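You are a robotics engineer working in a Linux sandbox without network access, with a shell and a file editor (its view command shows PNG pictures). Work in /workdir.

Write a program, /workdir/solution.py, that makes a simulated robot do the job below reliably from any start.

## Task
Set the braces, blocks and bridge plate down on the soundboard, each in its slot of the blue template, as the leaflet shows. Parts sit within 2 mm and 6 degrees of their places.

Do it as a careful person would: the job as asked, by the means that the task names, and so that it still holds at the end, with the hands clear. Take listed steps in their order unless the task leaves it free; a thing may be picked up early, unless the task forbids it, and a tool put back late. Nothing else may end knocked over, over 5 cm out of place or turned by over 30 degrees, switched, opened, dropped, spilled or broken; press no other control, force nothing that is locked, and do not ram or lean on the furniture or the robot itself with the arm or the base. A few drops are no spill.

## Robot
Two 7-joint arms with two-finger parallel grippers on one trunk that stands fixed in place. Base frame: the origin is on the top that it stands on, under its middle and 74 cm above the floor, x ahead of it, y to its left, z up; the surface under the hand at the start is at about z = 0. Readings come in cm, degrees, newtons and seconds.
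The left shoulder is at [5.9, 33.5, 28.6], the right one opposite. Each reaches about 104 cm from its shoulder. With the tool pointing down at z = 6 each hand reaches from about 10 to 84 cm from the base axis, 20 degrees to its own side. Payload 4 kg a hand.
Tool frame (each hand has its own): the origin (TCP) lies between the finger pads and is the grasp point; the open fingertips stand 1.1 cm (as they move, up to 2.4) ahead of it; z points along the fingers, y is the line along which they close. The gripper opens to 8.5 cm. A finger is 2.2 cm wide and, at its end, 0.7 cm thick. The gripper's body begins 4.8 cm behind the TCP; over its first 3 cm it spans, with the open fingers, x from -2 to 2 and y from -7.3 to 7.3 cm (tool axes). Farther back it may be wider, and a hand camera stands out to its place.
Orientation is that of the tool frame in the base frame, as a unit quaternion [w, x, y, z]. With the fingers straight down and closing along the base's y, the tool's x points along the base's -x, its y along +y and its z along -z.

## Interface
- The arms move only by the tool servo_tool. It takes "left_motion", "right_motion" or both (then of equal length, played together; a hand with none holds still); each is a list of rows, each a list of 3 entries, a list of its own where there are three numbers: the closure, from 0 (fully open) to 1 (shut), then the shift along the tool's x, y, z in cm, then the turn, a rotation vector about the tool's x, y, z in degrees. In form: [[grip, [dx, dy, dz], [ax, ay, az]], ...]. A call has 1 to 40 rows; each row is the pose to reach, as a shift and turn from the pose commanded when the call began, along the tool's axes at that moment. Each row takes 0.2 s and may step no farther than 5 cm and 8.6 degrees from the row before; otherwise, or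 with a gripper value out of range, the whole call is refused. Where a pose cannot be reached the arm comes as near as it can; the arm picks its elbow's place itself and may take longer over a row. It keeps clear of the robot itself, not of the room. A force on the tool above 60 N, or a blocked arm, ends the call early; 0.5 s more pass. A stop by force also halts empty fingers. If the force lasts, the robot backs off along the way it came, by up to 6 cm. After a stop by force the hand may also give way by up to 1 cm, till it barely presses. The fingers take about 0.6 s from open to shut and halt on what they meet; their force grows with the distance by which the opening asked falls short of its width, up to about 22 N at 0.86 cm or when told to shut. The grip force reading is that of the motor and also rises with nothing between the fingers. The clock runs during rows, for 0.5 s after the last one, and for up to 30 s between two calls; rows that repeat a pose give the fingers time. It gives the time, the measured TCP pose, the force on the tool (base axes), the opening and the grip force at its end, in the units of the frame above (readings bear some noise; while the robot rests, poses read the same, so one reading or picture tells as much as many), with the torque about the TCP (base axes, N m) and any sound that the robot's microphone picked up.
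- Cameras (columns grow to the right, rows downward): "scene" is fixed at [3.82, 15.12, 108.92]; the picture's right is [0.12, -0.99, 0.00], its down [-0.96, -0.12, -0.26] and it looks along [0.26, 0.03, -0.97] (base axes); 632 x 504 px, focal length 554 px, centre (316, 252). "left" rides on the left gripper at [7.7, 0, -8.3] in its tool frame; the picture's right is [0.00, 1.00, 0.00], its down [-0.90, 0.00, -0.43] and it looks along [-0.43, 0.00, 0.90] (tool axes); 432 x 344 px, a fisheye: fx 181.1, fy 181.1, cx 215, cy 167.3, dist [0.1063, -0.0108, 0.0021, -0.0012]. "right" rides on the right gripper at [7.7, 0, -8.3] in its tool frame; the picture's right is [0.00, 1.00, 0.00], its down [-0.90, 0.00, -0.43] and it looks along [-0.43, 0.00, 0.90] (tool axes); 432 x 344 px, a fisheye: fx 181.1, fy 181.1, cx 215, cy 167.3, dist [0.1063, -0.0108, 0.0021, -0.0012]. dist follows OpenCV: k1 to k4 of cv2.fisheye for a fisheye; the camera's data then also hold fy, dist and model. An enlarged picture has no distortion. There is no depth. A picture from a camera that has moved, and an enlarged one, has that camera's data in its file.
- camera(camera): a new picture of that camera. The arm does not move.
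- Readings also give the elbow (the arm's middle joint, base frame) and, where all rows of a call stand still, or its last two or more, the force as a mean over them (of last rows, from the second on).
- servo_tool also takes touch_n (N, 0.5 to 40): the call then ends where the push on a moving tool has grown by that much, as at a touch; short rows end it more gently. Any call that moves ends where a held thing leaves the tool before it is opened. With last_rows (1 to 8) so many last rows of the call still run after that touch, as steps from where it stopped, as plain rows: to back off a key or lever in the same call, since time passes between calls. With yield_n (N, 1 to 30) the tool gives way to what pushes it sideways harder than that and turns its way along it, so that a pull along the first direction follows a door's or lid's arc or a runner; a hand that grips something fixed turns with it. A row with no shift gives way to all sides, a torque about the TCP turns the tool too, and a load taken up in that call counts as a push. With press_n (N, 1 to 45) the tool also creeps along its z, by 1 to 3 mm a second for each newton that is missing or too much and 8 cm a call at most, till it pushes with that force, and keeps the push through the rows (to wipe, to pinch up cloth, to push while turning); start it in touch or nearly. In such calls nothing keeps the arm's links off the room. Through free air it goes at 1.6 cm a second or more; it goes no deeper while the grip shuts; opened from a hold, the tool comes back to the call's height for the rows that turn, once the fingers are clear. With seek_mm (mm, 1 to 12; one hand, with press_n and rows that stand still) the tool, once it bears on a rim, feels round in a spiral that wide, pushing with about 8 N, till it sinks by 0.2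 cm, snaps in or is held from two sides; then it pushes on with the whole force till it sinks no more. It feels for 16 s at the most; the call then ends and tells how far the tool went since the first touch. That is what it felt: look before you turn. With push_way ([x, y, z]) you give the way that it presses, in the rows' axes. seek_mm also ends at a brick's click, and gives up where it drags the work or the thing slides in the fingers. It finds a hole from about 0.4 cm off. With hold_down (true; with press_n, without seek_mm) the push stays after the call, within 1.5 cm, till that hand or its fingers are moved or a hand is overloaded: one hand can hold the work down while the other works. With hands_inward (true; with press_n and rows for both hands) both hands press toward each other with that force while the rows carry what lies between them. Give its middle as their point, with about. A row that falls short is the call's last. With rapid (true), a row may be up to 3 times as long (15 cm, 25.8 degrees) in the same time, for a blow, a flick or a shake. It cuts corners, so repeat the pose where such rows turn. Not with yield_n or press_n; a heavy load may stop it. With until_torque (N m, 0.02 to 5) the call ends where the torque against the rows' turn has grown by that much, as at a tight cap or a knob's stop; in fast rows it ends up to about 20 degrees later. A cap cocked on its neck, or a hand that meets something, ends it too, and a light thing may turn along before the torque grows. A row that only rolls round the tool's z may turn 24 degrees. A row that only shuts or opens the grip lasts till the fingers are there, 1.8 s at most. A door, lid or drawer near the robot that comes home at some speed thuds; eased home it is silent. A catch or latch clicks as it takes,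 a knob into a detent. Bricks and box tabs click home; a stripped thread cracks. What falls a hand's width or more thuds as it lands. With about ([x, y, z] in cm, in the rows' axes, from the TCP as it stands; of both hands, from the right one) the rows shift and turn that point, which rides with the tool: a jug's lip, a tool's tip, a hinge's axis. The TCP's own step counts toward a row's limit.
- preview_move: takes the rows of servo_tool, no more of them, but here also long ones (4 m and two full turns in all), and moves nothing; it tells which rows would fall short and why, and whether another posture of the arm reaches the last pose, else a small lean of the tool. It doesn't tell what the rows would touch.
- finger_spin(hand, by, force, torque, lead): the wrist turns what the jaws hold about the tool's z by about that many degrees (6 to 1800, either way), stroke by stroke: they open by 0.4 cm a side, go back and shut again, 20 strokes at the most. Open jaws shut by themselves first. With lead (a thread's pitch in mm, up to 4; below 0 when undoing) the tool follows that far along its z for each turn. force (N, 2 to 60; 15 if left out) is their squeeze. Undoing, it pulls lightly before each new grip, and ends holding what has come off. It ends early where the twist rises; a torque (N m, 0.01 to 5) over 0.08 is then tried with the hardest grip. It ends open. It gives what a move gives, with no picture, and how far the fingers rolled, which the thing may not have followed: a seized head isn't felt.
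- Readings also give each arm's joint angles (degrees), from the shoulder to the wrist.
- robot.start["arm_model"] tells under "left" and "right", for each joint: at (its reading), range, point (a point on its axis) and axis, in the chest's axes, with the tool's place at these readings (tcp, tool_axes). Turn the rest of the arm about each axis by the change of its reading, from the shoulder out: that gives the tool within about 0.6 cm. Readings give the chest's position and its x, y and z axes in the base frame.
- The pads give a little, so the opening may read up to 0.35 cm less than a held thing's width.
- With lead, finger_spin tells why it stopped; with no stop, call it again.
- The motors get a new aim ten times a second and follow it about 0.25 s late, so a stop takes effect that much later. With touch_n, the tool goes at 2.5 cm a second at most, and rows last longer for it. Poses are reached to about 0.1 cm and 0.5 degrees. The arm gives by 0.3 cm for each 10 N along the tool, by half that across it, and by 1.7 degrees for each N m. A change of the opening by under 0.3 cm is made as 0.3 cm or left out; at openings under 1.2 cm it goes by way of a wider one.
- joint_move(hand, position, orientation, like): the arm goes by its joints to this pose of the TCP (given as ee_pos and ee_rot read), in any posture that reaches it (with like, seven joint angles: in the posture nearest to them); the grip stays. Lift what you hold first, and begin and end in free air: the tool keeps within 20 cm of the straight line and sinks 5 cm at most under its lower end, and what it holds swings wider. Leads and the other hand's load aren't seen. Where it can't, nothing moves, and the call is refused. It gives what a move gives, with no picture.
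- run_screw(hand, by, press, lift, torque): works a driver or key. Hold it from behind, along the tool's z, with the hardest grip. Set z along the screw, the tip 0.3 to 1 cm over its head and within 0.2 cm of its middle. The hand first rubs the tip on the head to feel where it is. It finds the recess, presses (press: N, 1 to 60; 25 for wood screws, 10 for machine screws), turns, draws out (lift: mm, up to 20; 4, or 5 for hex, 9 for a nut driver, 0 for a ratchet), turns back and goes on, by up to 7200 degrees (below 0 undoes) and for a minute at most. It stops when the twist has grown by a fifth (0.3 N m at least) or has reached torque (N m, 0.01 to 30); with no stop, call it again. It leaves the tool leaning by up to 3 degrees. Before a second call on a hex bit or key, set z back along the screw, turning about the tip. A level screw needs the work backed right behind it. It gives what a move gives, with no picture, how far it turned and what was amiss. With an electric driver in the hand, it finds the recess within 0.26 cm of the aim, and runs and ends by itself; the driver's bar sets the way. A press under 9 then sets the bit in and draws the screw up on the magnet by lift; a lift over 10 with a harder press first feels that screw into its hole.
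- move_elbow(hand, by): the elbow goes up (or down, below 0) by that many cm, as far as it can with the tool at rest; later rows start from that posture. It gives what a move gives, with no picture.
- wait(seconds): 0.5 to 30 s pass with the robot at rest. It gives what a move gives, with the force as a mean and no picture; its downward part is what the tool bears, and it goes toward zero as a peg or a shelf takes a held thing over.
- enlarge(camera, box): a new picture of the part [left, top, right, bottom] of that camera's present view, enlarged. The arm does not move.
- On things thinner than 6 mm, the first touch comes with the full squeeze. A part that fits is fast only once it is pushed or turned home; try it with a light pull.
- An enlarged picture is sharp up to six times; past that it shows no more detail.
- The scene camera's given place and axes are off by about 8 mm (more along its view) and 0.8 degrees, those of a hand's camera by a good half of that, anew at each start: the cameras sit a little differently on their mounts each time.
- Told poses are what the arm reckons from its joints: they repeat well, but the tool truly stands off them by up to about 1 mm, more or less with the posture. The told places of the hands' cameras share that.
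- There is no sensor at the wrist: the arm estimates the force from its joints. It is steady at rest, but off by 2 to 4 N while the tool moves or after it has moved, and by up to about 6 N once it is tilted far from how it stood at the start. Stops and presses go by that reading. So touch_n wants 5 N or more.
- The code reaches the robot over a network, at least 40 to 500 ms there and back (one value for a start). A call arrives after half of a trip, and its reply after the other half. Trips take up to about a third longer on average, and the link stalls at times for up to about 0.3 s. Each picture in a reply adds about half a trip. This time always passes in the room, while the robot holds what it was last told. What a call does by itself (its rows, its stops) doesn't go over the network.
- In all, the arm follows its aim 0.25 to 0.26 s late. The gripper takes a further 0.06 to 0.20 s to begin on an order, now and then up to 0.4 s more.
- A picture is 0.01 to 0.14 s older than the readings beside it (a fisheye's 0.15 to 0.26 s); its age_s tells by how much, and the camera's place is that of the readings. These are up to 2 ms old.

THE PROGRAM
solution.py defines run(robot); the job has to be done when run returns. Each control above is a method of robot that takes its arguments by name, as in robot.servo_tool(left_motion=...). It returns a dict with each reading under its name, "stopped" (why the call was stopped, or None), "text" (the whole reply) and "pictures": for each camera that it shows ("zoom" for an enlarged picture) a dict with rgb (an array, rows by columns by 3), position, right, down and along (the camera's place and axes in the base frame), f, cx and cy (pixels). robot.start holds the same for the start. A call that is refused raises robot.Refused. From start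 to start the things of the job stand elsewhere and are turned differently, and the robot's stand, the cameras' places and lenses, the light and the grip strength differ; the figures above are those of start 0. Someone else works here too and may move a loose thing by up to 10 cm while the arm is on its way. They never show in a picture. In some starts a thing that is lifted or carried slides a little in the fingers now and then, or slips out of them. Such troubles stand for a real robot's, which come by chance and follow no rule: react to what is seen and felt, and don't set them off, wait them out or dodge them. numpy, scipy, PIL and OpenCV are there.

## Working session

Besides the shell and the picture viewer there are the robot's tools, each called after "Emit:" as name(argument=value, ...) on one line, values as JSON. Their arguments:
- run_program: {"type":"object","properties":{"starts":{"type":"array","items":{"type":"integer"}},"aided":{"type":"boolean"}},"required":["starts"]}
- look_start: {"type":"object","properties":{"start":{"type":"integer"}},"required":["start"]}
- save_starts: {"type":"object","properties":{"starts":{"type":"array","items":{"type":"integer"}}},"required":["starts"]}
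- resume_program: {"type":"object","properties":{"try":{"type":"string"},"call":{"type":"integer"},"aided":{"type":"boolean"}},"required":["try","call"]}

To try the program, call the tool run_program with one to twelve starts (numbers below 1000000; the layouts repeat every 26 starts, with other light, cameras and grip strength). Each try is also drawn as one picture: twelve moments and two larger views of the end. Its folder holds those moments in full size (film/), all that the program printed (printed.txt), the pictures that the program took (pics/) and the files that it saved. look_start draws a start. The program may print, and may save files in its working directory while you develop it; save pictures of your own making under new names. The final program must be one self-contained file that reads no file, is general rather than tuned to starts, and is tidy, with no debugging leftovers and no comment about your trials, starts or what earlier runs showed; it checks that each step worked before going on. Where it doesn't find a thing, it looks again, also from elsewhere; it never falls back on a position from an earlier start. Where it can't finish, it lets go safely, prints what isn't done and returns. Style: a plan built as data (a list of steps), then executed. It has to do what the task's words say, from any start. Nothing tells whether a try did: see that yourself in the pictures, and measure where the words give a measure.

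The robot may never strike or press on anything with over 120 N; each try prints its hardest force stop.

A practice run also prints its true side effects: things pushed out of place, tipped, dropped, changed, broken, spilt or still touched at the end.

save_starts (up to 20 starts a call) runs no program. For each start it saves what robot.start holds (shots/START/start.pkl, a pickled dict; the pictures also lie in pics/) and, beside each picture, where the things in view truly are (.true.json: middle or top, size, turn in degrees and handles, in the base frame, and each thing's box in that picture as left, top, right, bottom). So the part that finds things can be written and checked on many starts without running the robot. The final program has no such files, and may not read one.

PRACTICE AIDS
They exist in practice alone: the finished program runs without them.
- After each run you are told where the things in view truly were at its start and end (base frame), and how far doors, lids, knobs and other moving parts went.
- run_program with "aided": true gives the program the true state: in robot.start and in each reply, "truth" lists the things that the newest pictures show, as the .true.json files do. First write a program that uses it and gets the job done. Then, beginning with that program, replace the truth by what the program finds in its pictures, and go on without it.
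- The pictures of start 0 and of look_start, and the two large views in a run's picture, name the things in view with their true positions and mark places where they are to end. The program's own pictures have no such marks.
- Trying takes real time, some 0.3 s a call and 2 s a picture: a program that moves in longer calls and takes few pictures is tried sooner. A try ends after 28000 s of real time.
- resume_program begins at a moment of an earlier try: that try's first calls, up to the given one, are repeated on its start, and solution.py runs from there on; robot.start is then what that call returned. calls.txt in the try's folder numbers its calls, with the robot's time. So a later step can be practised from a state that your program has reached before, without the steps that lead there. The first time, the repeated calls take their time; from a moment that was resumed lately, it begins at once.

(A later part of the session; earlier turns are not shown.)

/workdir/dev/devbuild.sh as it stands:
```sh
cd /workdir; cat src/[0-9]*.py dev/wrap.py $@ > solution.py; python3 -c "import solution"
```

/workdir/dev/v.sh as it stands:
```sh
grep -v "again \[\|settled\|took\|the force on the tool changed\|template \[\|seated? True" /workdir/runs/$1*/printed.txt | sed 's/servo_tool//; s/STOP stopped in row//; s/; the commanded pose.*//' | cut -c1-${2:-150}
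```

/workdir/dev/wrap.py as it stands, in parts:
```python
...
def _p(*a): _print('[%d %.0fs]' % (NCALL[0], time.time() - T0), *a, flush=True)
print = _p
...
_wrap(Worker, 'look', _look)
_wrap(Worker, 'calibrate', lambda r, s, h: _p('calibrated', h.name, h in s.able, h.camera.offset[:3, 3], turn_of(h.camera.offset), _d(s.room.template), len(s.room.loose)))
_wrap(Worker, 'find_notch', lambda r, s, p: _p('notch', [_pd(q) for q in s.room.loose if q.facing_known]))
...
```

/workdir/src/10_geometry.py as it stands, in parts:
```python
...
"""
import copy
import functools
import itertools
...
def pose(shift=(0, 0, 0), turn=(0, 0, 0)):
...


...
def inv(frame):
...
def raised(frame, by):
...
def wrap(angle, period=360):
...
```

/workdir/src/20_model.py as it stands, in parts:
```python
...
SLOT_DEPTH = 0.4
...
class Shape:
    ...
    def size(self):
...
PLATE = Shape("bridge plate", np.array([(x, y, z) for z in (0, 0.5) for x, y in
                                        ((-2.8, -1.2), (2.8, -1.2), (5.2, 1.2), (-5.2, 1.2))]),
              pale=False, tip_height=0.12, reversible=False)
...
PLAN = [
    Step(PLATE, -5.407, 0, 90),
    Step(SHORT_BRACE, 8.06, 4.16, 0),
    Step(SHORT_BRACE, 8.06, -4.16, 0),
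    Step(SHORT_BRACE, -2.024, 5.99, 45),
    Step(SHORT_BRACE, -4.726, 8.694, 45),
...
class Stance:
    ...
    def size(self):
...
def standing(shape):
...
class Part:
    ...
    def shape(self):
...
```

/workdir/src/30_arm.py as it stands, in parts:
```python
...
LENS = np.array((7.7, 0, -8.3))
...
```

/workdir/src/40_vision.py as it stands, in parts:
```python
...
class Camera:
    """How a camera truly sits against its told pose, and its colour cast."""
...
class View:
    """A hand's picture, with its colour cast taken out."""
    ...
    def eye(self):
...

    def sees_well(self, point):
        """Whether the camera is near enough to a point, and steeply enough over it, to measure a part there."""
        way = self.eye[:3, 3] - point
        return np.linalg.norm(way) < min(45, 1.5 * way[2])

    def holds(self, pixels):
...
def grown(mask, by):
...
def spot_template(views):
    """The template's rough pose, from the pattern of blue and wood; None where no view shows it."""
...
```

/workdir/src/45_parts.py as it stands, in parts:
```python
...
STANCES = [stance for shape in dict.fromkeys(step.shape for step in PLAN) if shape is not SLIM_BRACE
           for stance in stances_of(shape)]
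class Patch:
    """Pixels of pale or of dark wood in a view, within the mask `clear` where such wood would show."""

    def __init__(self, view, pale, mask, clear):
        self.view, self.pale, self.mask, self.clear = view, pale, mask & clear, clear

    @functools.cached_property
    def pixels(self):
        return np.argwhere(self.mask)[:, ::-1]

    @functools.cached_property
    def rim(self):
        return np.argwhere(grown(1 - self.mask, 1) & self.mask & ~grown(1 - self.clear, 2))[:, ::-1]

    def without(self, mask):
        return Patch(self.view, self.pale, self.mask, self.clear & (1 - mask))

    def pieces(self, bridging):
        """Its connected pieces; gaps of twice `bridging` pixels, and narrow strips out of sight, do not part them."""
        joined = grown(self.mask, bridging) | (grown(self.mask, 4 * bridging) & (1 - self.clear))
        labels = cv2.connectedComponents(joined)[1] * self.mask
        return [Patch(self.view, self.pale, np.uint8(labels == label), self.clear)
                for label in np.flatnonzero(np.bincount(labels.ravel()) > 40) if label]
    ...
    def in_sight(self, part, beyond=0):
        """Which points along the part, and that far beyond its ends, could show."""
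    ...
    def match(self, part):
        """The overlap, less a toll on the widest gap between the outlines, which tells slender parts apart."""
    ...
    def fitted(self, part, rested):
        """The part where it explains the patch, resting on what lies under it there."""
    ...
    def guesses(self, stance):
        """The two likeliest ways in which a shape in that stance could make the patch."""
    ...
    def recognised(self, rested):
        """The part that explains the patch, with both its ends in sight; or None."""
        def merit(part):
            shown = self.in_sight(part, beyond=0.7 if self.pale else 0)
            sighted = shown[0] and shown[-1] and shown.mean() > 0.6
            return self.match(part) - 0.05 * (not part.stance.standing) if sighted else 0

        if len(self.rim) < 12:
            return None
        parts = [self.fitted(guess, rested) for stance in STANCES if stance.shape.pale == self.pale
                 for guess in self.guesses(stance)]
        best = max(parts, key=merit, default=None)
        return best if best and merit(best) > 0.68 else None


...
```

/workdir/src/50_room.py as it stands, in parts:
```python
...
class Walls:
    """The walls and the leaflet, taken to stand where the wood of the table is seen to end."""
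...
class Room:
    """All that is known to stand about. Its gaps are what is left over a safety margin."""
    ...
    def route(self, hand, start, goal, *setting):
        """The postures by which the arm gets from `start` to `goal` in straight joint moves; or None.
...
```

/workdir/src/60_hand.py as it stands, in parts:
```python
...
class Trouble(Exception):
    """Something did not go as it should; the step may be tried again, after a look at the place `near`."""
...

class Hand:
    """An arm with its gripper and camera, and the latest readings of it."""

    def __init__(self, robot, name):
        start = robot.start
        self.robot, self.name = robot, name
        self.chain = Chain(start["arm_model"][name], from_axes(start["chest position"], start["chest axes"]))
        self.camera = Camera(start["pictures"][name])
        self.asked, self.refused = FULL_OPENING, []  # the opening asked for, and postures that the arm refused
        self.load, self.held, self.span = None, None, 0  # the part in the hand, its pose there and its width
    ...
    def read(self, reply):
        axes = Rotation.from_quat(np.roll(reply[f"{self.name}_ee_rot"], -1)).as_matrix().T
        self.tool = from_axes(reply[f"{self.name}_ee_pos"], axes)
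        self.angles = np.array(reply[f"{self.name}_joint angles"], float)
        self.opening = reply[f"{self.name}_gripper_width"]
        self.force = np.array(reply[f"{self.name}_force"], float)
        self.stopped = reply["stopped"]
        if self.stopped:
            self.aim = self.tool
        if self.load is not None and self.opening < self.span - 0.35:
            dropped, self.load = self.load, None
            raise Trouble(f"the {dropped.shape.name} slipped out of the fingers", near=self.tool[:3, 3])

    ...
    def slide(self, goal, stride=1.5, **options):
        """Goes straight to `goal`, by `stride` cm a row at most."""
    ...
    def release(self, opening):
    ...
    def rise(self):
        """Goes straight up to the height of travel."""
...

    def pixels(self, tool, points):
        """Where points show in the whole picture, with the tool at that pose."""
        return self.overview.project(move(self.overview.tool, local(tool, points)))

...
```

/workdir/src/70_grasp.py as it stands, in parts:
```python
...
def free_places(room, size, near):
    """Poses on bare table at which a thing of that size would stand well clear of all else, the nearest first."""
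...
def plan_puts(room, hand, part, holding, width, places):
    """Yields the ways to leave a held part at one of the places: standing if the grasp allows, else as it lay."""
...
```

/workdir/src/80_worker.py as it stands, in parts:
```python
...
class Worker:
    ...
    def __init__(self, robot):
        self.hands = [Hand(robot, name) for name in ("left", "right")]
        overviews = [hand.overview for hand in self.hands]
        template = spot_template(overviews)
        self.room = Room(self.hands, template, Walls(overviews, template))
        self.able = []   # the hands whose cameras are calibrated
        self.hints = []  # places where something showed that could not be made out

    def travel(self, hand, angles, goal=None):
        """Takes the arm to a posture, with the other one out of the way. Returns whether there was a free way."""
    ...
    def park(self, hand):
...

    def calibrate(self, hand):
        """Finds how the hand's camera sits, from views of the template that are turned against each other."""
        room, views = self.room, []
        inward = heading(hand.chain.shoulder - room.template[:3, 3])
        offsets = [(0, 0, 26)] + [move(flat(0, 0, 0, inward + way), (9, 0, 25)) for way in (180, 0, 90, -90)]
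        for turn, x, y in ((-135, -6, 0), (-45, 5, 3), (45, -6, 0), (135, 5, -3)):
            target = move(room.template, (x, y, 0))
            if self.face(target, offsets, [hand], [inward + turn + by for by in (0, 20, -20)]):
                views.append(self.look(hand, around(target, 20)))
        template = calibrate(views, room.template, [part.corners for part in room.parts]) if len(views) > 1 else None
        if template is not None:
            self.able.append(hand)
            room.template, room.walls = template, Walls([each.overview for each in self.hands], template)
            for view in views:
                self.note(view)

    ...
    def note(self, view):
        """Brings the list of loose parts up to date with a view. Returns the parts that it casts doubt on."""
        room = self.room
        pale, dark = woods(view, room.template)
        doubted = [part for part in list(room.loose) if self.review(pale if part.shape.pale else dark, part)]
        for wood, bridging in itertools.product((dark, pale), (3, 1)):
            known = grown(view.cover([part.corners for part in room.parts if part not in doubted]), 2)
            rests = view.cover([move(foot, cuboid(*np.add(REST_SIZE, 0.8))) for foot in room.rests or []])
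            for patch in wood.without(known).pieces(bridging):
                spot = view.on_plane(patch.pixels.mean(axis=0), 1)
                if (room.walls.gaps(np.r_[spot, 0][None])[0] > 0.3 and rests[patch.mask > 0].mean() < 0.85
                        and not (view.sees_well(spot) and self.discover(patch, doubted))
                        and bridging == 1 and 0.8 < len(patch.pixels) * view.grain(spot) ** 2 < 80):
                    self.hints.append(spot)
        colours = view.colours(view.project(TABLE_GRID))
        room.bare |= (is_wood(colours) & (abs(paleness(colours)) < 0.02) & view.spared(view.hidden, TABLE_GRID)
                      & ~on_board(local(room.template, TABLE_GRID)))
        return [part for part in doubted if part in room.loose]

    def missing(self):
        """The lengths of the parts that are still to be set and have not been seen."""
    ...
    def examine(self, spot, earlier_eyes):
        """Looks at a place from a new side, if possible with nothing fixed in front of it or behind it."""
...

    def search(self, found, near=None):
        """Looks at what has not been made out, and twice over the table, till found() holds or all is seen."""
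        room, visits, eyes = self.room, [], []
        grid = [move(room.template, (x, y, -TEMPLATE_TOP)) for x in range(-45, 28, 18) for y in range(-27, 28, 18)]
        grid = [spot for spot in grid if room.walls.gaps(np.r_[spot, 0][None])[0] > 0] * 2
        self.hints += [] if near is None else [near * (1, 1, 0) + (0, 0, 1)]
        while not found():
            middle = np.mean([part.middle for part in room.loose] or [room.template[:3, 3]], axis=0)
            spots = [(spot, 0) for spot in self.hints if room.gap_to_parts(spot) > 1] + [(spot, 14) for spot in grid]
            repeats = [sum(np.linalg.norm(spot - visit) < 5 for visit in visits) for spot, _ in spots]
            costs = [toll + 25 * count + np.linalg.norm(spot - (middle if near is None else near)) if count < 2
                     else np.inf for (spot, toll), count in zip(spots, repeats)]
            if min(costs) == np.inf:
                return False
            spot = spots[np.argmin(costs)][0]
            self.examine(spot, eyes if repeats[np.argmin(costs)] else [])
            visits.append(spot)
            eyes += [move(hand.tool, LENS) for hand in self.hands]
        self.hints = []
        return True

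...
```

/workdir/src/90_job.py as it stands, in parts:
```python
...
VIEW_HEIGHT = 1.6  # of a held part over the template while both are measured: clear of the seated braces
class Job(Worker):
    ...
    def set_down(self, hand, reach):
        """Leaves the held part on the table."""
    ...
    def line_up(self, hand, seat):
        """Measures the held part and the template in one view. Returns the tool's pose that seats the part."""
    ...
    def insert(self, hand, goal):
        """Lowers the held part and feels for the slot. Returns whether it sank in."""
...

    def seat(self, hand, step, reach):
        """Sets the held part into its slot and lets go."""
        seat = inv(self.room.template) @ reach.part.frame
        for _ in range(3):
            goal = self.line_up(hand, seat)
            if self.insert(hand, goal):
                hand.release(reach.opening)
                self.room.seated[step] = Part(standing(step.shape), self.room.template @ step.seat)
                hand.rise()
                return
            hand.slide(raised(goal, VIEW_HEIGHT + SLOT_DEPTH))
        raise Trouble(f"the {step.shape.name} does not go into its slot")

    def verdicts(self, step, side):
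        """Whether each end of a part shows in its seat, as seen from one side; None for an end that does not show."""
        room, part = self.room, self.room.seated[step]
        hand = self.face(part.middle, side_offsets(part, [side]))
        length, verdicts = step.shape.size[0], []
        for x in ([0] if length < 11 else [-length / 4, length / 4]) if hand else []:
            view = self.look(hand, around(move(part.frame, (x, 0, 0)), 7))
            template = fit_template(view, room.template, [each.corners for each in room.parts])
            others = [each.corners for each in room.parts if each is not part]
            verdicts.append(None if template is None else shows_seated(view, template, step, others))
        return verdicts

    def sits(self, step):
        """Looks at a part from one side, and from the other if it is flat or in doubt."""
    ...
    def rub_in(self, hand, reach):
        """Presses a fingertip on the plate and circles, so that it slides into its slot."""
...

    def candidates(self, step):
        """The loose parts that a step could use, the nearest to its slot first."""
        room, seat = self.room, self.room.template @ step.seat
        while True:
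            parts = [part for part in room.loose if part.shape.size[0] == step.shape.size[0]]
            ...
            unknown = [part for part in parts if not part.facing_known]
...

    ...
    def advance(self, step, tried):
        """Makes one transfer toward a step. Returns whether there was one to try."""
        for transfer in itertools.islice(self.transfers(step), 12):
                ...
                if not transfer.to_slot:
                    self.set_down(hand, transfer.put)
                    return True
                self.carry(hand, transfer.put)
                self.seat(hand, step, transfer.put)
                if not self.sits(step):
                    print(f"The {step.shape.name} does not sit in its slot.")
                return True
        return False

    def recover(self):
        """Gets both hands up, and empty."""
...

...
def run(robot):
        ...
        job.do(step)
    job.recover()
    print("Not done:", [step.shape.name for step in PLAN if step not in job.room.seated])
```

View /workdir/start0/pics/000_scene.png

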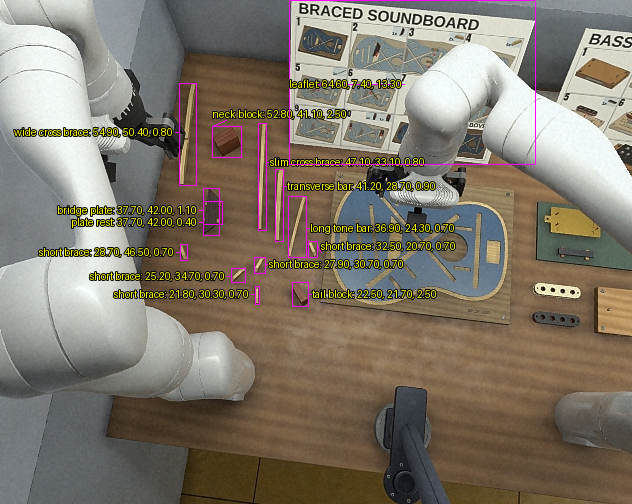

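```bash
cd /workdir; python3 dev/t_note.py 015_start1 200 v 2>&1 | cut -c1-420 | head -40; nproc; free -g | head -2
```

```text
5 [35. -6. 28.] 5 0.4s +tail block [31.6  17.51] z0.0 | ok 0.14; +short brace [43.82 11.28] z0.0 | ok 0.22; +short brace [33.16 12.22] z0.0 | ok 0.16; +short brace [23.85 12.69] z0.0 | ok 0.10; +short brace FALLEN [25.71 22.51] z0.0 | ok 0.36 hints [[44.0, 31.0], [46.0, -17.0], [47.0, -8.0], [58.0, -4.0], [62.0, 15.0], [50.0, 16.0], [40.0, 18.0], [50.0, 19.0], [39.0, 25.0], [20.0, 28.0]]
8 [ 39. -17.  28.] 5 0.3s  hints [[30.0, -34.0], [25.0, -35.0], [57.0, -13.0], [42.0, -34.0], [43.0, -38.0], [45.0, -17.0], [39.0, 17.0]]
11 [36. -6. 28.] 5 0.1s  hints [[30.0, -34.0], [25.0, -36.0], [58.0, -5.0], [48.0, -6.0], [46.0, -38.0], [-8.0, -14.0]]
14 [ 33. -16.  28.] 5 0.4s  hints [[25.0, -36.0], [24.0, -36.0], [24.0, -38.0], [24.0, -40.0], [30.0, -34.0], [61.0, -21.0], [48.0, -8.0], [42.0, -34.0], [61.0, -0.0], [59.0, -5.0], [42.0, -43.0], [60.0, -9.0], [41.0, -61.0]]
19 [36. -5. 28.] 6 0.3s +long tone bar [45.83 16.03] z0.0 | ok 0.13 hints [[26.0, -19.0], [43.0, 20.0], [50.0, 26.0], [59.0, -2.0], [64.0, -10.0]]
22 [ 39. -16.  28.] 6 0.2s  hints [[60.0, -20.0], [60.0, 4.0], [45.0, -37.0], [43.0, -34.0], [44.0, -25.0], [60.0, -19.0], [74.0, -13.0], [46.0, 19.0]]
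25 [36. -5. 28.] 6 0.2s  hints [[46.0, -13.0], [40.0, 19.0], [37.0, 25.0], [-8.0, -20.0]]
28 [ 33. -16.  28.] 6 0.2s  hints [[24.0, -37.0], [29.0, -38.0], [-9.0, -23.0], [43.0, -52.0]]
31 [27. 16. 34.] 12 0.5s +tail block FALLEN [ 7.11 23.89] z0.0 | WRONG neck block 0.73; +bridge plate [46.27 30.59] z0.8 | ok 0.07; +short tone bar [22.47 31.7 ] z0.0 | ok 0.03; +short brace [ 5.96 17.13] z0.0 | ok 0.17; +short brace [25.81 22.13] z0.0 | ok 0.11; +transverse bar [43.24 19.44] z0.0 | ok 0.07; +short brace [46.98 22.21] z0.0 | ok 0.08; -short brace FALLEN [25.71 22.51] z0.0 | ok 0.36 hints [[38.0, 40.0
34 [45. 16. 34.] 13 0.3s +wide cross brace [45.84 25.94] z0.0 | ok 0.06 hints [[25.0, -36.0], [30.0, -34.0], [53.0, 38.0], [72.0, -8.0]]
37 [26. 34. 34.] 13 0.3s  hints [[3.0, 22.0], [8.0, 25.0], [45.0, 39.0]]
40 [45. 34. 34.] 14 0.2s +wide cross brace [48.04 38.87] z0.0 | ok 0.05 hints []
44 [27. -2. 34.] 14 0.1s  hints [[24.0, -34.0], [35.0, 7.0], [58.0, -9.0], [37.0, -38.0], [43.0, -43.0]]
47 [45. -2. 34.] 14 0.6s  hints [[60.0, 9.0], [63.0, 0.0], [66.0, 16.0], [67.0, 6.0], [69.0, 6.0], [61.0, 8.0], [59.0, -7.0], [61.0, -19.0], [70.0, -25.0], [56.0, -21.0], [37.0, -38.0], [46.0, -34.0], [30.0, -40.0], [44.0, -41.0]]
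51 [ 8.  6. 33.] 14 0.2s  hints [[59.0, -9.0]]
55 [63. 16. 34.] 14 0.4s  hints [[61.0, -6.0], [61.0, 3.0], [61.0, 9.0], [61.0, 18.0]]
58 [63. 34. 34.] 14 0.2s ?transverse bar [43.02 19.42] z0.0 | ok 0.20 hints [[59.0, 4.0], [45.0, 19.0]]
62 [ 9. -2. 34.] 14 0.1s  hints [[-9.0, -7.0], [-11.0, 11.0]]
66 [63. -2. 34.] 14 0.4s  hints [[71.0, -12.0], [70.0, -0.0], [70.0, 12.0], [59.0, -24.0], [60.0, -20.0], [69.0, -14.0], [68.0, -15.0], [73.0, 2.0], [69.0, 20.0], [69.0, 21.0], [72.0, 31.0]]
69 [ 45. -20.  34.] 14 0.7s  hints [[30.0, -36.0], [25.0, -36.0], [24.0, -37.0], [24.0, -36.0], [57.0, -37.0], [44.0, -37.0], [40.0, -35.0], [29.0, -37.0], [69.0, -19.0], [59.0, -17.0], [71.0, -12.0], [59.0, -5.0], [72.0, -4.0], [70.0, 3.0], [56.0, 3.0], [59.0, 16.0]]
75 [ 27. -21.  34.] 14 0.4s  hints [[24.0, -34.0], [24.0, -41.0], [24.0, -36.0], [24.0, -38.0], [24.0, -39.0], [38.0, -28.0], [43.0, -39.0], [40.0, -34.0], [36.0, -34.0], [37.0, -44.0], [26.0, -48.0], [-11.0, -62.0]]
79 [ 63. -21.  34.] 14 0.6s  hints [[70.0, -8.0], [68.0, -10.0], [61.0, -49.0], [27.0, -64.0], [25.0, -34.0], [72.0, -10.0], [69.0, -17.0], [60.0, -46.0], [60.0, -20.0], [48.0, -5.0], [47.0, -48.0], [44.0, -42.0], [40.0, -27.0], [43.0, -54.0], [28.0, -57.0]]
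83 [  9. -21.  34.] 14 0.1s  hints []
88 [ 26. -38.  34.] 14 0.3s  hints [[43.0, -54.0], [31.0, -56.0], [30.0, -53.0], [28.0, -53.0], [26.0, -51.0], [41.0, -27.0], [-9.0, -15.0]]
91 [ 44. -38.  34.] 14 1.0s  hints [[25.0, -39.0], [31.0, -39.0], [72.0, -39.0], [24.0, -39.0], [24.0, -37.0], [46.0, -54.0], [43.0, -54.0], [67.0, -48.0], [44.0, -43.0], [29.0, -39.0], [69.0, -38.0], [67.0, -34.0]]
95 [  8. -48.  33.] 14 0.5s  hints [[23.0, -39.0], [28.0, -39.0], [42.0, -43.0], [43.0, -63.0], [43.0, -56.0]]
99 [ 62. -39.  34.] 14 0.5s  hints [[61.0, -53.0], [61.0, -38.0], [31.0, -39.0], [25.0, -39.0], [48.0, -51.0], [46.0, -54.0], [43.0, -54.0], [44.0, -42.0], [36.0, -48.0], [36.0, -36.0]]
102 [ 26. -56.  34.] 14 0.2s  hints [[24.0, -43.0], [43.0, -66.0], [40.0, -71.0], [41.0, -66.0], [43.0, -53.0], [60.0, -62.0], [60.0, -51.0]]
105 [ 44. -56.  34.] 14 1.5s  hints [[71.0, -44.0], [25.0, -39.0], [42.0, -66.0], [45.0, -70.0], [67.0, -69.0], [68.0, -60.0], [58.0, -62.0], [46.0, -53.0], [43.0, -53.0], [68.0, -44.0], [44.0, -41.0], [29.0, -38.0], [68.0, -32.0]]
108 [ 62. -57.  34.] 14 0.8s  hints [[29.0, -64.0], [61.0, -44.0], [61.0, -28.0], [56.0, -72.0], [48.0, -65.0], [43.0, -66.0], [56.0, -62.0], [38.0, -70.0], [38.0, -67.0], [60.0, -56.0], [44.0, -64.0], [39.0, -64.0], [46.0, -54.0], [62.0, -43.0], [43.0, -53.0], [36.0, -52.0], [30.0, -57.0], [27.0, -51.0], [44.0, -41.0], [60.0, -33.0]]
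112 [  8. -56.  34.] 14 0.5s  hints [[23.0, -39.0], [28.0, -39.0], [35.0, -66.0], [42.0, -67.0], [44.0, -42.0]]
117 [38.  4. 30.] 14 0.2s  hints [[47.0, -10.0], [59.0, -5.0]]
120 [56.  4. 30.] 14 0.3s  hints [[60.0, -1.0], [64.0, -8.0], [47.0, -4.0], [64.0, -2.0], [65.0, 4.0], [66.0, 21.0]]
125 [39. 22. 30.] 14 0.3s  hints [[7.0, 26.0]]
128 [57. 22. 30.] 14 0.3s  hints [[64.0, 12.0], [56.0, 6.0]]
131 [ 39. -14.  30.] 14 0.1s  hints [[24.0, -34.0], [47.0, -12.0]]
134 [ 57. -14.  30.] 14 0.6s  hints [[60.0, 4.0], [70.0, -26.0], [66.0, -19.0], [65.0, -18.0], [62.0, 8.0], [63.0, -1.0], [58.0, -0.0], [58.0, -17.0], [57.0, -7.0], [40.0, -34.0]]
138 [21.  4. 30.] 14 0.1s  hints [[29.0, 3.0], [-11.0, 12.0], [-9.0, -13.0]]
141 [51.  4. 30.] 14 0.4s  hints [[69.0, 4.0], [62.0, 2.0], [58.0, 0.0], [68.0, 3.0], [59.0, -8.0], [58.0, -7.0], [46.0, -13.0], [68.0, 8.0], [58.0, 20.0]]
144 [51. 22. 30.] 14 0.1s  hints []
2
               total        used        free      shared  buff/cache   available
Mem:               3           0           3           0           0           3
```

```bash
cd /workdir; cp -r src /tmp/src_bak3; python3 - <<'E'
import re
def sub(f,a,b):
    s=open(f).read(); assert s.count(a)==1,(f,a,s.count(a)); open(f,'w').write(s.replace(a,b))
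sub('src/40_vision.py','''    def sees_well(self, point):
        """Whether the camera is near enough to a point, and steeply enough over it, to measure a part there."""
        way = self.eye[:3, 3] - point
        return np.linalg.norm(way) < min(45, 1.5 * way[2])
''','''    def sees_well(self, point, slant=48):
        """Whether the camera is near enough to a point, and steeply enough over it, to measure a part there."""
        way = self.eye[:3, 3] - point
        return np.linalg.norm(way) < min(45, way[2] / np.cos(np.radians(slant)))
''')
sub('src/45_parts.py','''        """The part that explains the patch, with both its ends in sight; or None."""
        def merit(part):
            shown = self.in_sight(part, beyond=0.7 if self.pale else 0)
            sighted = shown[0] and shown[-1] and shown.mean() > 0.6
            return self.match(part) - 0.05 * (not part.stance.standing) if sighted else 0

        if len(self.rim) < 12:
            return None
        parts = [self.fitted(guess, rested) for stance in STANCES if stance.shape.pale == self.pale
                 for guess in self.guesses(stance)]
        best = max(parts, key=merit, default=None)
        return best if best and merit(best) > 0.68 else None
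''','''        """The part that explains the patch; or None. Its ends must show, and a fallen one must show from above."""
        def merit(part):
            shown = self.in_sight(part, beyond=0.7 if self.pale else 0)
            sighted = shown[0] and shown[-1] and shown.mean() > 0.6
            return self.match(part) - 0.05 * (not part.stance.standing) if sighted else 0

        if len(self.rim) < max(12, 0 if self.pale else 0.85 * self.border.sum()):
            return None
        parts = [self.fitted(guess, rested) for stance in STANCES if stance.shape.pale == self.pale
                 for guess in self.guesses(stance)]
        best = max(parts, key=merit, default=None)
        if best and merit(best) > 0.68 and (best.stance.standing or self.view.sees_well(best.middle, slant=28)):
            return best
        return None
''')
sub('src/45_parts.py','''    @functools.cached_property
    def rim(self):
        return np.argwhere(grown(1 - self.mask, 1) & self.mask & ~grown(1 - self.clear, 2))[:, ::-1]
''','''    @functools.cached_property
    def border(self):
        return grown(1 - self.mask, 1) & self.mask

    @functools.cached_property
    def rim(self):
        """The pixels of its border where it is seen to end."""
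        return np.argwhere(self.border & ~grown(1 - self.clear, 2))[:, ::-1]
''')
sub('src/80_worker.py','np.r_[spot, 0][None])[0] > 0.3 and rests','np.r_[spot, 0][None])[0] > 0.6 and rests')
E
for s in 1 0 3 5; do echo == $s; python3 dev/t_note.py 015_start$s 150 2>&1 | sed 's/hints.*//' | cut -c1-520 | head -14; done
```

```text
== 1
5 [35. -6. 28.] 4 0.4s +tail block [31.6  17.51] z0.0 | ok 0.14; +short brace [43.82 11.28] z0.0 | ok 0.22; +short brace [33.16 12.22] z0.0 | ok 0.16; +short brace [23.85 12.69] z0.0 | ok 0.10 
19 [36. -5. 28.] 5 0.2s +long tone bar [45.83 16.03] z0.0 | ok 0.13 
31 [27. 16. 34.] 11 0.4s +bridge plate [46.27 30.59] z0.8 | ok 0.07; +short tone bar [22.47 31.7 ] z0.0 | ok 0.03; +short brace [ 5.96 17.13] z0.0 | ok 0.17; +short brace [25.81 22.13] z0.0 | ok 0.11; +transverse bar [43.24 19.44] z0.0 | ok 0.07; +short brace [46.98 22.21] z0.0 | ok 0.08 
34 [45. 16. 34.] 12 0.2s +wide cross brace [45.84 25.94] z0.0 | ok 0.06 
37 [26. 34. 34.] 13 0.2s +neck block [ 6.63 24.33] z0.0 | ok 0.19 
40 [45. 34. 34.] 14 0.2s +wide cross brace [48.04 38.87] z0.0 | ok 0.05 
58 [63. 34. 34.] 14 0.2s ?transverse bar [43.02 19.42] z0.0 | ok 0.20 
== 0
4 [35.  5. 28.] 5 0.4s +tail block [22.72 22.02] z0.0 | ok 0.39; +short brace [52.24  9.43] z0.0 | ok 0.54; +short brace [32.79 20.9 ] z0.0 | ok 0.35; +short brace [22.08 30.76] z0.0 | ok 0.53; +long tone bar [37.23 24.54] z0.0 | ok 0.41 
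17 [36.  5. 28.] 6 0.2s +transverse bar [41.2  28.68] z0.0 | ok 0.02 
23 [36.  5. 28.] 7 0.1s +short brace [27.93 30.75] z0.0 | ok 0.06 
29 [27. 26. 34.] 11 0.2s +bridge plate [37.72 41.93] z0.8 | ok 0.08; +short brace [28.73 46.4 ] z0.0 | ok 0.11; +short brace [25.33 34.59] z0.0 | ok 0.17; +wide cross brace [47.19 33.03] z0.0 | ok 0.12 
32 [45. 26. 34.] 12 0.3s +neck block [52.86 41.13] z0.0 | ok 0.07 
35 [27. 44. 34.] 13 0.2s +short tone bar [ 7.06 46.66] z0.0 | ok 0.05 
38 [45. 44. 34.] 14 0.2s +wide cross brace [55.   50.36] z0.0 | ok 0.11 
== 3
6 [36. -5. 28.] 2 0.2s +short brace [50.92  7.78] z0.0 | ok 0.24; +long tone bar [37.33 12.34] z0.0 | ok 0.14 
26 [36. -5. 28.] 3 0.1s +short brace [18.14 11.83] z0.0 | ok 0.23 
32 [27. 16. 34.] 9 0.3s +tail block [ 5.29 20.66] z0.0 | ok 0.06; +bridge plate [40.45 32.69] z0.8 | ok 0.15; +short brace [23.91 31.8 ] z0.0 | ok 0.01; +wide cross brace [35.29 26.43] z0.0 | ok 0.09; +wide cross brace [39.76 23.15] z0.0 | ok 0.07; +transverse bar [39.51 17.93] z0.0 | ok 0.03 
35 [45. 16. 34.] 11 0.2s +short brace [56.36 36.74] z0.0 | ok 0.17; +short brace [56.85 32.36] z0.0 | ok 0.07 
38 [45. 34. 34.] 12 0.1s +short brace [33.06 40.55] z0.0 | ok 0.07 
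45 [ 9.  6. 33.] 13 0.1s +neck block [11.28  1.63] z0.0 | ok 0.11 
== 5
6 [35. -4. 27.] 5 0.3s +tail block [34.62 12.55] z0.0 | ok 0.13; +short brace [17.25 -2.2 ] z0.0 | ok 0.05; +short brace [49.46  9.25] z0.0 | ok 0.22; +long tone bar [45.63 13.64] z0.0 | ok 0.15; +short brace [21.2  19.03] z0.0 | ok 0.13 
32 [27. 15. 34.] 10 0.4s +short brace [23.46 28.17] z0.0 | ok 0.09; +wide cross brace [27.83 22.32] z0.0 | ok 0.13; +short tone bar [12.44 15.65] z0.0 | ok 0.06; +wide cross brace [42.55 27.73] z0.0 | ok 0.16; +transverse bar [40.3  19.44] z0.0 | ok 0.11 
35 [45. 15. 34.] 11 0.3s +neck block [58.72 31.59] z0.0 | ok 0.12 
38 [27. 33. 34.] 14 0.2s +bridge plate [45.26 35.61] z0.8 | ok 0.26; +short brace [19.57 32.2 ] z0.0 | ok 0.11; +short brace [26.22 35.55] z0.0 | ok 0.05 
```

```bash
cd /workdir; python3 - <<'E'
def sub(f,a,b):
    s=open(f).read(); assert s.count(a)==1,(f,a,s.count(a)); open(f,'w').write(s.replace(a,b))
sub('src/10_geometry.py','import copy\n','import contextlib\nimport copy\n')
sub('src/60_hand.py','''class Hand:
''','''class Slip(Trouble):
    """A part has left the fingers."""


class Hand:
''')
sub('src/60_hand.py','raise Trouble(f"the {dropped','raise Slip(f"the {dropped')
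sub('src/60_hand.py','''    def pixels(self, tool, points):''','''    def look_round(self):
        """Takes a new whole picture from higher up."""
        self.slide(raised(self.aim, 5))
        self.read(self.robot.wait(seconds=0.5))
        self.overview = View(self.robot.camera(camera=self.name)["pictures"][self.name], self.camera, self.tool)

    def pixels(self, tool, points):''')
sub('src/80_worker.py','''        overviews = [hand.overview for hand in self.hands]
        template = spot_template(overviews)
        self.room = Room(self.hands, template, Walls(overviews, template))
        self.able = []   # the hands whose cameras are calibrated
        self.hints = []  # places where something showed that could not be made out
''','''        template = self.find_template(robot)
        self.room = Room(self.hands, template, Walls([hand.overview for hand in self.hands], template))
        self.able = []   # the hands whose cameras are calibrated
        self.hints = []  # places where something showed that could not be made out

    def find_template(self, robot):
        """The template's rough pose, from the hands' cameras or else from the fixed one."""
        for _ in range(3):
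            template = spot_template([hand.overview for hand in self.hands])
            if template is None:
                picture = robot.camera(camera="scene")["pictures"]["scene"]
                template = spot_template([View(picture, Camera(picture), pose(picture["position"] - LENS))])
            if template is not None:
                return template
            for hand in self.hands:
                hand.look_round()
        raise Trouble("the template is not to be seen")
''')
sub('src/80_worker.py','''    def calibrate(self, hand):''','''    def calibrate(self, hand, turned):''')
sub('src/80_worker.py','[inward + turn + by for by','[inward + turned + turn + by for by')
s=open('src/90_job.py').read()
a=s.index('    def seat(self'); b=s.index('    def verdicts(')
s=s[:a]+'''    def seat(self, hand, step, reach):
        """Sets the held part into its slot and lets go. One that slips out right over the slot may well fall in."""
        seat = inv(self.room.template) @ reach.part.frame
        for _ in range(3):
            goal = self.line_up(hand, seat)
            with contextlib.suppress(Slip):
                if not self.insert(hand, goal):
                    hand.slide(raised(goal, VIEW_HEIGHT + SLOT_DEPTH))
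                    continue
            hand.release(reach.opening)
            self.room.seated[step] = Part(standing(step.shape), self.room.template @ step.seat)
            hand.rise()
            return
        raise Trouble(f"the {step.shape.name} does not go into its slot")

'''+s[b:]
a=s.index('    def candidates(')
s=s[:a]+'''    def check(self, hand, step, reach):
        """Makes sure that a part sits in its slot; one that does not counts as loose again."""
        if self.sits(step):
            return
        if step.shape is PLATE:
            self.rub_in(hand, reach)
            if self.sits(step):
                return
        part = self.room.seated.pop(step)
        self.examine(part.middle, [])
        if step.shape.size[0] in self.missing():
            self.room.loose.append(part)
        raise Trouble(f"the {step.shape.name} does not sit in its slot")

'''+s[a:]
s=s.replace('''                if not self.sits(step):
                    print(f"The {step.shape.name} does not sit in its slot.")
''','''                self.check(hand, step, transfer.put)
''')
a=s.index('    def recover(')
s=s[:a]+'''    def put_away(self, hand):
        """Sets the held part down at a free place, else where it came from, else right below."""
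        room, part = self.room, hand.load
        places = list(itertools.islice(free_places(room, part.shape.size, hand.tool[:3, 3]), 400)) + [part.foot]
        for reach in itertools.islice(plan_puts(room, hand, part, inv(hand.held), hand.span, places), 12):
            if room.route(hand, hand.angles, reach.angles, hand.riding):
                self.set_down(hand, reach)
                return
        hand.slide(raised(hand.aim, -hand.aim[2, 3]), touch_n=5)
        hand.release(hand.span + 1)
        self.hints.append(hand.tool[:3, 3])
        hand.rise()

    def recover(self):
        """Gets both hands up, and empty."""
        for hand in self.hands:
            hand.rise()
            if hand.load is not None:
                self.put_away(hand)

    def persist(self, action, attempts):
        """Repeats an action till it reports that it is done, recovering from troubles. Returns whether it did."""
        for _ in range(attempts):
            try:
                self.recover()
                if action():
                    return True
            except Trouble as trouble:
                print(f"Trouble: {trouble}.")
                self.suspect = trouble.near
        return False

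    def get_bearings(self):
        """Calibrates the cameras and looks for all the parts. Returns whether a hand can be used."""
        for turned, hand in itertools.product((0, 45), self.hands[::-1]):
            if hand not in self.able:
                self.calibrate(hand, turned)
        if self.able:
            self.search(lambda: not self.missing())
        return bool(self.able)

    def do(self, step):
        """Carries out a step of the plan. Returns whether its part sits in the slot."""
        def attempt():
            if step not in self.room.seated and self.search(lambda: step.shape.size[0] not in self.missing()):
                self.advance(step, tried)
            return step in self.room.seated

        tried = Counter()
        return self.persist(attempt, 12)

    def withdraw(self):
        for hand in self.hands:
            self.park(hand)
        return True


def run(robot):
    try:
        job = Job(robot)
    except Trouble as trouble:
        print(f"Nothing is done: {trouble}.")
        return
    if job.persist(job.get_bearings, 3):
        for step in PLAN:
            if not job.do(step):
                break
    job.persist(job.withdraw, 4)
    undone = [step.shape.name for step in PLAN if step not in job.room.seated]
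    print("Not done: " + ", ".join(undone) if undone else "All parts sit in their slots.")
'''
s=s.replace('''        """Makes one transfer toward a step. Returns whether there was one to try."""''','''        """Makes one transfer toward a step."""''')
s=s.replace('''                    self.set_down(hand, transfer.put)
                    return True
''','''                    self.set_down(hand, transfer.put)
                    return
''').replace('''                self.check(hand, step, transfer.put)
                return True
        return False
''','''                self.check(hand, step, transfer.put)
                return
        raise Trouble(f"there is no way to take the {step.shape.name}")
''')
open('src/90_job.py','w').write(s)
sub('src/80_worker.py','''    def search(self, found, near=None):''','''    def search(self, found):''')
sub('src/80_worker.py','''        room, visits, eyes = self.room, [], []
''','''        room, near, visits, eyes = self.room, self.suspect, [], []
''')
sub('src/80_worker.py','''        self.hints = []
        return True
''','''        self.hints, self.suspect = [], None
        return True
''')
sub('src/80_worker.py','''        self.able = []   # the hands whose cameras are calibrated
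        self.hints = []  # places where something showed that could not be made out
''','''        self.able = []       # the hands whose cameras are calibrated
        self.hints = []      # places where something showed that could not be made out
        self.suspect = None  # where a part was lost
''')
sub('dev/wrap.py',"lambda r, s, h: _p('calibrated'","lambda r, s, h, t: _p('calibrated'")
sub('dev/wrap.py',"    job.recover()\n","    job.persist(job.withdraw, 4)\n")
E
sh dev/devbuild.sh
```

```text
(no output)
```

Emit:
run_program(starts=[0,3,2,4], aided=true)

```text
start 0: the program ran to its end; ended at 1253 s after 822 calls; force stops 0; side effects: none; picture: runs/016_start0/film.png
truly, at the start (base frame, cm): wide cross brace middle [54.9, 50.4, 0.8], turned -176.0 degrees; slim cross brace middle [47.1, 33.1, 0.8], turned 6.0 degrees; transverse bar middle [41.2, 28.7, 0.9], turned 5.0 degrees; long tone bar middle [36.9, 24.3, 0.7], turned -6.0 degrees; short tone bar middle [7.1, 46.7, 0.7], turned -133.0 degrees; short brace middle [51.7, 9.5, 0.7], turned 95.0 degrees; short brace middle [21.8, 30.3, 0.7], turned -173.0 degrees; short brace middle [25.2, 34.7, 0.7], turned -39.0 degrees; short brace middle [28.7, 46.5, 0.7], turned 26.0 degrees; short brace middle [32.5, 20.7, 0.7], turned 29.0 degrees; short brace middle [27.9, 30.7, 0.7], turned -22.0 degrees; neck block middle [52.8, 41.1, 2.5], turned 39.0 degrees; tail block middle [22.5, 21.7, 2.5], turned -53.0 degrees; bridge plate middle [37.7, 42.0, 1.1], turned -87.0 degrees; leaflet middle [64.6, 7.4, 13.3], turned -90.0 degrees; plate rest middle [37.7, 42.0, 0.4], turned -87.0 degrees
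truly, at the end (base frame, cm): wide cross brace middle [34.1, 0.4, 2.2], turned -45.0 degrees; slim cross brace middle [37.3, 0.4, 2.2], turned -135.0 degrees; transverse bar middle [35.7, -12.1, 2.3], turned 0.0 degrees; long tone bar middle [36.2, 8.5, 2.2], turned 11.0 degrees; short tone bar middle [34.4, 11.3, 2.2], turned -168.0 degrees; short brace middle [39.9, -9.2, 2.1], turned 90.0 degrees; short brace middle [44.3, 3.5, 2.1], turned 135.0 degrees; short brace middle [29.8, 0.8, 2.1], turned -135.0 degrees; short brace middle [27.1, 3.6, 2.1], turned -135.0 degrees; short brace middle [31.5, -9.3, 2.1], turned -90.0 degrees; short brace middle [41.7, 0.8, 2.1], turned -45.0 degrees; neck block middle [35.7, -15.3, 4.0], turned -90.0 degrees; tail block middle [35.7, 14.6, 4.0], turned -90.0 degrees; bridge plate middle [35.7, 4.2, 1.7], turned -90.0 degrees

start 3: the program ran to its end; ended at 886 s after 642 calls; force stops 0; side effects: none; picture: runs/016_start3/film.png
truly, at the start (base frame, cm): wide cross brace middle [35.2, 26.4, 0.8], turned 4.0 degrees; slim cross brace middle [39.7, 23.1, 0.8], turned 0.0 degrees; transverse bar middle [39.5, 17.9, 0.9], turned 0.0 degrees; long tone bar middle [37.3, 12.2, 0.7], turned 17.0 degrees; short tone bar middle [16.6, 39.5, 0.7], turned -30.0 degrees; short brace middle [23.9, 31.8, 0.7], turned -123.0 degrees; short brace middle [56.8, 32.3, 0.7], turned 150.0 degrees; short brace middle [18.2, 11.6, 0.7], turned 155.0 degrees; short brace middle [50.7, 7.7, 0.7], turned 148.0 degrees; short brace middle [33.0, 40.5, 0.7], turned -37.0 degrees; short brace middle [56.2, 36.7, 0.7], turned -104.0 degrees; neck block middle [11.2, 1.7, 2.5], turned 87.0 degrees; tail block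 middle [5.3, 20.6, 2.5], turned 105.0 degrees; bridge plate middle [40.3, 32.7, 1.1], turned -94.0 degrees; plate rest middle [40.3, 32.7, 0.4], turned -94.0 degrees; leaflet middle [64.1, 2.3, 13.3], turned -90.0 degrees
truly, at the end (base frame, cm): wide cross brace middle [34.1, -9.6, 2.2], turned -45.0 degrees; slim cross brace middle [37.3, -9.6, 2.2], turned -135.0 degrees; transverse bar middle [35.7, -22.1, 2.3], turned 0.0 degrees; long tone bar middle [36.2, -1.5, 2.2], turned 12.0 degrees; short tone bar middle [34.4, 1.3, 2.2], turned -169.0 degrees; short brace middle [31.6, -19.2, 2.1], turned -90.0 degrees; short brace middle [41.7, -9.1, 2.1], turned 135.0 degrees; short brace middle [39.8, -19.2, 2.1], turned 90.0 degrees; short brace middle [27.0, -6.4, 2.1], turned 46.0 degrees; short brace middle [29.7, -9.2, 2.1], turned -135.0 degrees; short brace middle [44.4, -6.5, 2.1], turned -45.0 degrees; neck block middle [35.7, -25.3, 4.0], turned 90.0 degrees; tail block middle [35.7, 4.6, 4.0], turned 90.0 degrees; bridge plate middle [35.7, -5.8, 1.7], turned -90.0 degrees

start 2: the simulator could not run this start; take another

start 4: the program ran to its end; ended at 845 s after 564 calls; force stops 0; side effects: none; picture: runs/016_start4/film.png
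truly, at the start (base frame, cm): wide cross brace middle [37.6, 67.4, 0.8], turned 5.0 degrees; slim cross brace middle [41.7, 63.1, 0.8], turned 0.0 degrees; transverse bar middle [54.6, 77.0, 0.9], turned -176.0 degrees; long tone bar middle [36.6, 60.6, 0.7], turned 0.0 degrees; short tone bar middle [11.8, 47.6, 0.7], turned 167.0 degrees; short brace middle [19.1, 71.2, 0.7], turned 156.0 degrees; short brace middle [53.3, 68.4, 0.7], turned -126.0 degrees; short brace middle [28.8, 55.4, 0.7], turned -45.0 degrees; short brace middle [21.2, 66.4, 0.7], turned -115.0 degrees; short brace middle [35.0, 80.1, 0.7], turned 123.0 degrees; neck block middle [12.7, 67.2, 2.5], turned 171.0 degrees; tail block middle [36.0, 51.7, 2.5], turned -70.0 degrees; bridge plate middle [38.3, 72.4, 1.1], turned -89.0 degrees; bar magnet middle [37.4, -1.4, 1.8], turned -90.0 degrees; base plate middle [43.9, -1.4, 2.2], turned -90.0 degrees; cream coil middle [29.5, 1.8, 0.7], turned -90.0 degrees
truly, at the end (base frame, cm): wide cross brace middle [34.1, 30.4, 2.2], turned -45.0 degrees; slim cross brace middle [37.3, 30.3, 2.2], turned -135.0 degrees; transverse bar middle [35.7, 17.9, 2.3], turned 0.0 degrees; long tone bar middle [36.2, 38.5, 2.2], turned 11.0 degrees; short tone bar middle [34.3, 41.3, 2.2], turned -169.0 degrees; short brace middle [27.0, 33.6, 2.1], turned -135.0 degrees; short brace middle [44.4, 33.5, 2.1], turned 135.0 degrees; short brace middle [41.7, 30.8, 2.1], turned 136.0 degrees; short brace middle [39.9, 20.8, 2.1], turned -90.0 degrees; short brace middle [31.6, 20.7, 2.1], turned 90.0 degrees; short brace middle [29.7, 30.8, 2.1], turned -135.0 degrees; neck block middle [35.7, 14.7, 4.0], turned 90.0 degrees; tail block middle [35.7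, 44.6, 4.0], turned -90.0 degrees; bridge plate middle [35.7, 34.2, 1.7], turned -90.0 degrees
```

```bash
cd /workdir; for s in 0 3 4; do echo == $s; sh dev/v.sh 016_start$s 135 | grep -v "held \[\|insert True\|seated? \[\(np.\)\?True_\?\]\|STEP\|^ *$\|^\[[0-9]* [0-9]*s\] take" | head -70; done
```

```text
== 0
[16 15s] calibrated right True [ 0.4  -0.34  0.27] [-0.57 -0.25 -0.63] [35.76 -1.21  1.85] -89.9 6
[31 27s] calibrated left True [-0.16  0.07  0.17] [0.26 0.15 0.4 ] [35.74 -1.23  1.85] -89.9 7
[34 29s]    examined [37.81 31.6 ] 12 [23.8, 10.0]
[37 30s]    examined [49.22 31.81] 12 [23.8, 10.0]
[40 32s]    examined [26.71 25.76] 12 [23.8, 10.0]
[43 33s]    examined [39.65 16.37] 12 [23.8, 10.0]
[46 34s]    examined [44.71 25.78] 12 [23.8, 10.0]
[49 36s]    examined [23.42  3.53] 12 [23.8, 10.0]
[53 39s]    examined [26.69 43.76] 12 [23.8, 10.0]
[56 40s]    examined [49.6  50.01] 12 [23.8, 10.0]
[59 42s]    examined [44.69 43.78] 13 [10.0]
[62 44s]    examined [ 7.47 46.77] 13 [10.0]
[66 46s]    examined [45.96 -4.1 ] 13 [10.0]
[69 47s]    examined [44.73  7.78] 13 [10.0]
[72 49s]    examined [49.22 31.81] 13 [10.0]
[75 50s]    examined [26.73  7.76] 13 [10.0]
[78 52s]    examined [62.71 25.8 ] 13 [10.0]
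[82 54s]    examined [36.92 16.32] 13 [10.0]
[87 57s]    examined [62.69 43.8 ] 13 [10.0]
[92 59s]    examined [ 8.71 25.75] 13 [10.0]
[95 60s]    examined [26.91 13.94] 13 [10.0]
[99 63s]    examined [26.91 13.94] 13 [10.0]
[102 65s]    examined [-7.36 16.54] 13 [10.0]
[106 67s]    examined [44.71 25.78] 13 [10.0]
[109 68s]    examined [43.97 13.  ] 13 [10.0]
[112 71s]    examined [43.97 13.  ] 13 [10.0]
[115 72s]    examined [62.73  7.8 ] 13 [10.0]
[118 74s]    examined [61.97 30.88] 13 [10.0]
[118 74s]    examined [61.97 30.88] 13 [10.0]
[122 76s]    examined [48.26  9.37] 13 [10.0]
[122 76s]    examined [26.71 25.76] 13 [10.0]
[125 77s]    examined [8.73 7.75] 13 [10.0]
[125 78s]    examined [44.69 43.78] 13 [10.0]
[129 80s]    examined [26.69 43.76] 13 [10.0]
[134 85s]    examined [ 37.27 -23.73] 13 [10.0]
[137 86s]    examined [ 45.61 -12.6 ] 13 [10.0]
[140 88s]    examined [ 42.79 -23.46] 13 [10.0]
[146 92s]    examined [-7.09 -2.61] 13 [10.0]
[151 95s]    examined [ 30.13 -23.81] 13 [10.0]
[154 97s]    examined [23.42  3.53] 13 [10.0]
[157 98s]    examined [25.35 -3.71] 13 [10.0]
[160 100s]    examined [ 23.55 -23.57] 13 [10.0]
[163 102s]    examined [ 26.75 -10.24] 13 [10.0]
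[173 109s]    examined [ 7.47 46.77] 14 []
[215 128s]    seated? [None]
[432 229s] notch ['slim cross brace [47.03 33.11  0.  ] 6.0']
[435 231s] notch ['slim cross brace [47.03 33.11  0.  ] 6.0', 'wide cross brace [54.95 50.42  0.  ] -176.1']
[455 241s] set down wide cross brace [17. 12.  0.] -90.0
[493 266s]      {'press_n': 6, 'seek_mm': 3}  1 (left hand): it sank and bears again, or is held from two sides; the comm
[500 269s]    seated? [np.True_, np.True_]
[532 288s]      {'press_n': 6, 'seek_mm': 3}  1 (left hand): it sank and bears again, or is held from two sides; the comm
[539 291s]    seated? [np.False_, np.False_]
[544 293s]    seated? [np.False_, np.False_]
[547 294s]    examined [37.33  0.37] 5 [23.8]
[547 294s] Trouble: the slim cross brace does not sit in its slot.
[566 306s] set down slim cross brace [17.  0.  0.] 90.0
[574 312s] notch ['slim cross brace [16.97  0.15  0.  ] 90.0']
[610 329s]    seated? [np.True_, np.True_]
[647 345s]    seated? [np.True_, np.True_]
[668 357s] set down short tone bar [23. 42.  0.] 180.0
[742 400s]      {'press_n': 6, 'seek_mm': 3}  1 (left hand): it sank and bears again, or is held from two sides; the comm
[749 402s]    seated? [np.True_, np.True_]
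[822 434s] All parts sit in their slots.
[822 434s] end
== 3
[17 16s] calibrated right True [-0.06 -0.16 -0.16] [-0.19 -0.35 -0.13] [ 35.75 -11.25   1.85] -90.1 2
[32 28s] calibrated left True [ 0.16 -0.04  0.07] [ 0.18  0.16 -0.24] [ 35.73 -11.17   1.85] -90.0 3
[35 30s]    examined [36.71 17.68] 8 [3.4, 10.0, 3.8, 4.6]
[38 31s]    examined [34.32 24.82] 10 [3.4, 10.0, 3.8, 4.6]
[41 33s]    examined [56.15 36.53] 11 [10.0, 3.8, 4.6]
[44 34s]    examined [44.73 15.83] 11 [10.0, 3.8, 4.6]
[47 36s]    examined [26.96  5.07] 11 [10.0, 3.8, 4.6]
[50 37s]    examined [35.34  6.67] 11 [10.0, 3.8, 4.6]
[53 39s]    examined [44.73 33.83] 11 [10.0, 3.8, 4.6]
[56 40s]    examined [26.73 15.83] 11 [10.0, 3.8, 4.6]
[59 42s]    examined [26.73 33.83] 12 [10.0, 4.6]
[62 43s]    examined [16.58 39.5 ] 13 [4.6]
[67 48s]    examined [34.48 24.5 ] 13 [4.6]
[71 50s]    examined [13.64  2.23] 14 []
[110 67s]    seated? [None]
[115 69s] Trouble: there is no room for the fingers at the short brace.
[301 156s] Trouble: there is no room for the fingers at the short brace.
[306 159s] Trouble: there is no room for the fingers at the short brace.
[311 164s] Trouble: there is no room for the fingers at the short brace.
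[329 171s] set down short brace [47. 12.  0.] 45.0
[377 195s] notch ['wide cross brace [35.19 26.52  0.  ] 4.5']
[415 211s]    seated? [np.True_, np.True_]
[418 212s] notch ['slim cross brace [39.75 23.17  0.  ] -0.1']
[448 230s]      {'press_n': 6, 'seek_mm': 3}  1 (left hand): it sank and bears again, or is held from two sides; the comm
[449 236s]      {'press_n': 6, 'seek_mm': 3}  1 (left hand): it sank and bears again, or is held from two sides; the comm
[456 239s]    seated? [np.True_, np.True_]
[493 253s]    seated? [np.True_, np.True_]
[571 288s]    seated? [np.True_, np.True_]
[642 317s] All parts sit in their slots.
[642 317s] end
== 4
[16 14s] calibrated right True [ 0.32 -0.46  0.03] [-0.21  0.1  -0.25] [35.7  28.9   1.85] -89.9 1
[31 27s] calibrated left True [ 0.24  0.47 -0.6 ] [-0.06 -0.04  0.02] [35.65 28.85  1.85] -90.1 3
[35 30s]    examined [29.69 63.94] 12 [3.4, 15.6]
[38 32s]    examined [38.32 45.96] 12 [3.4, 15.6]
[41 34s]    examined [50.65 76.65] 14 []
[78 51s]    seated? [None]
[297 153s] notch ['wide cross brace [37.57 67.5   0.  ] 5.2']
[334 169s]    seated? [np.True_, np.True_]
[337 171s] notch ['slim cross brace [41.57 63.15  0.  ] -0.2']
[367 186s]      {'press_n': 6, 'seek_mm': 3}  1 (left hand): it sank and bears again, or is held from two sides; the comm
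[368 190s]      {'press_n': 6, 'seek_mm': 3}  1 (left hand): it sank and bears again, or is held from two sides; the comm
[375 193s]    seated? [np.True_, np.True_]
[412 208s]    seated? [np.True_, np.True_]
[454 234s] Trouble: there is no room for the fingers at the transverse bar.
[492 252s]    seated? [np.True_, np.True_]
[564 284s] All parts sit in their slots.
[564 284s] end
```

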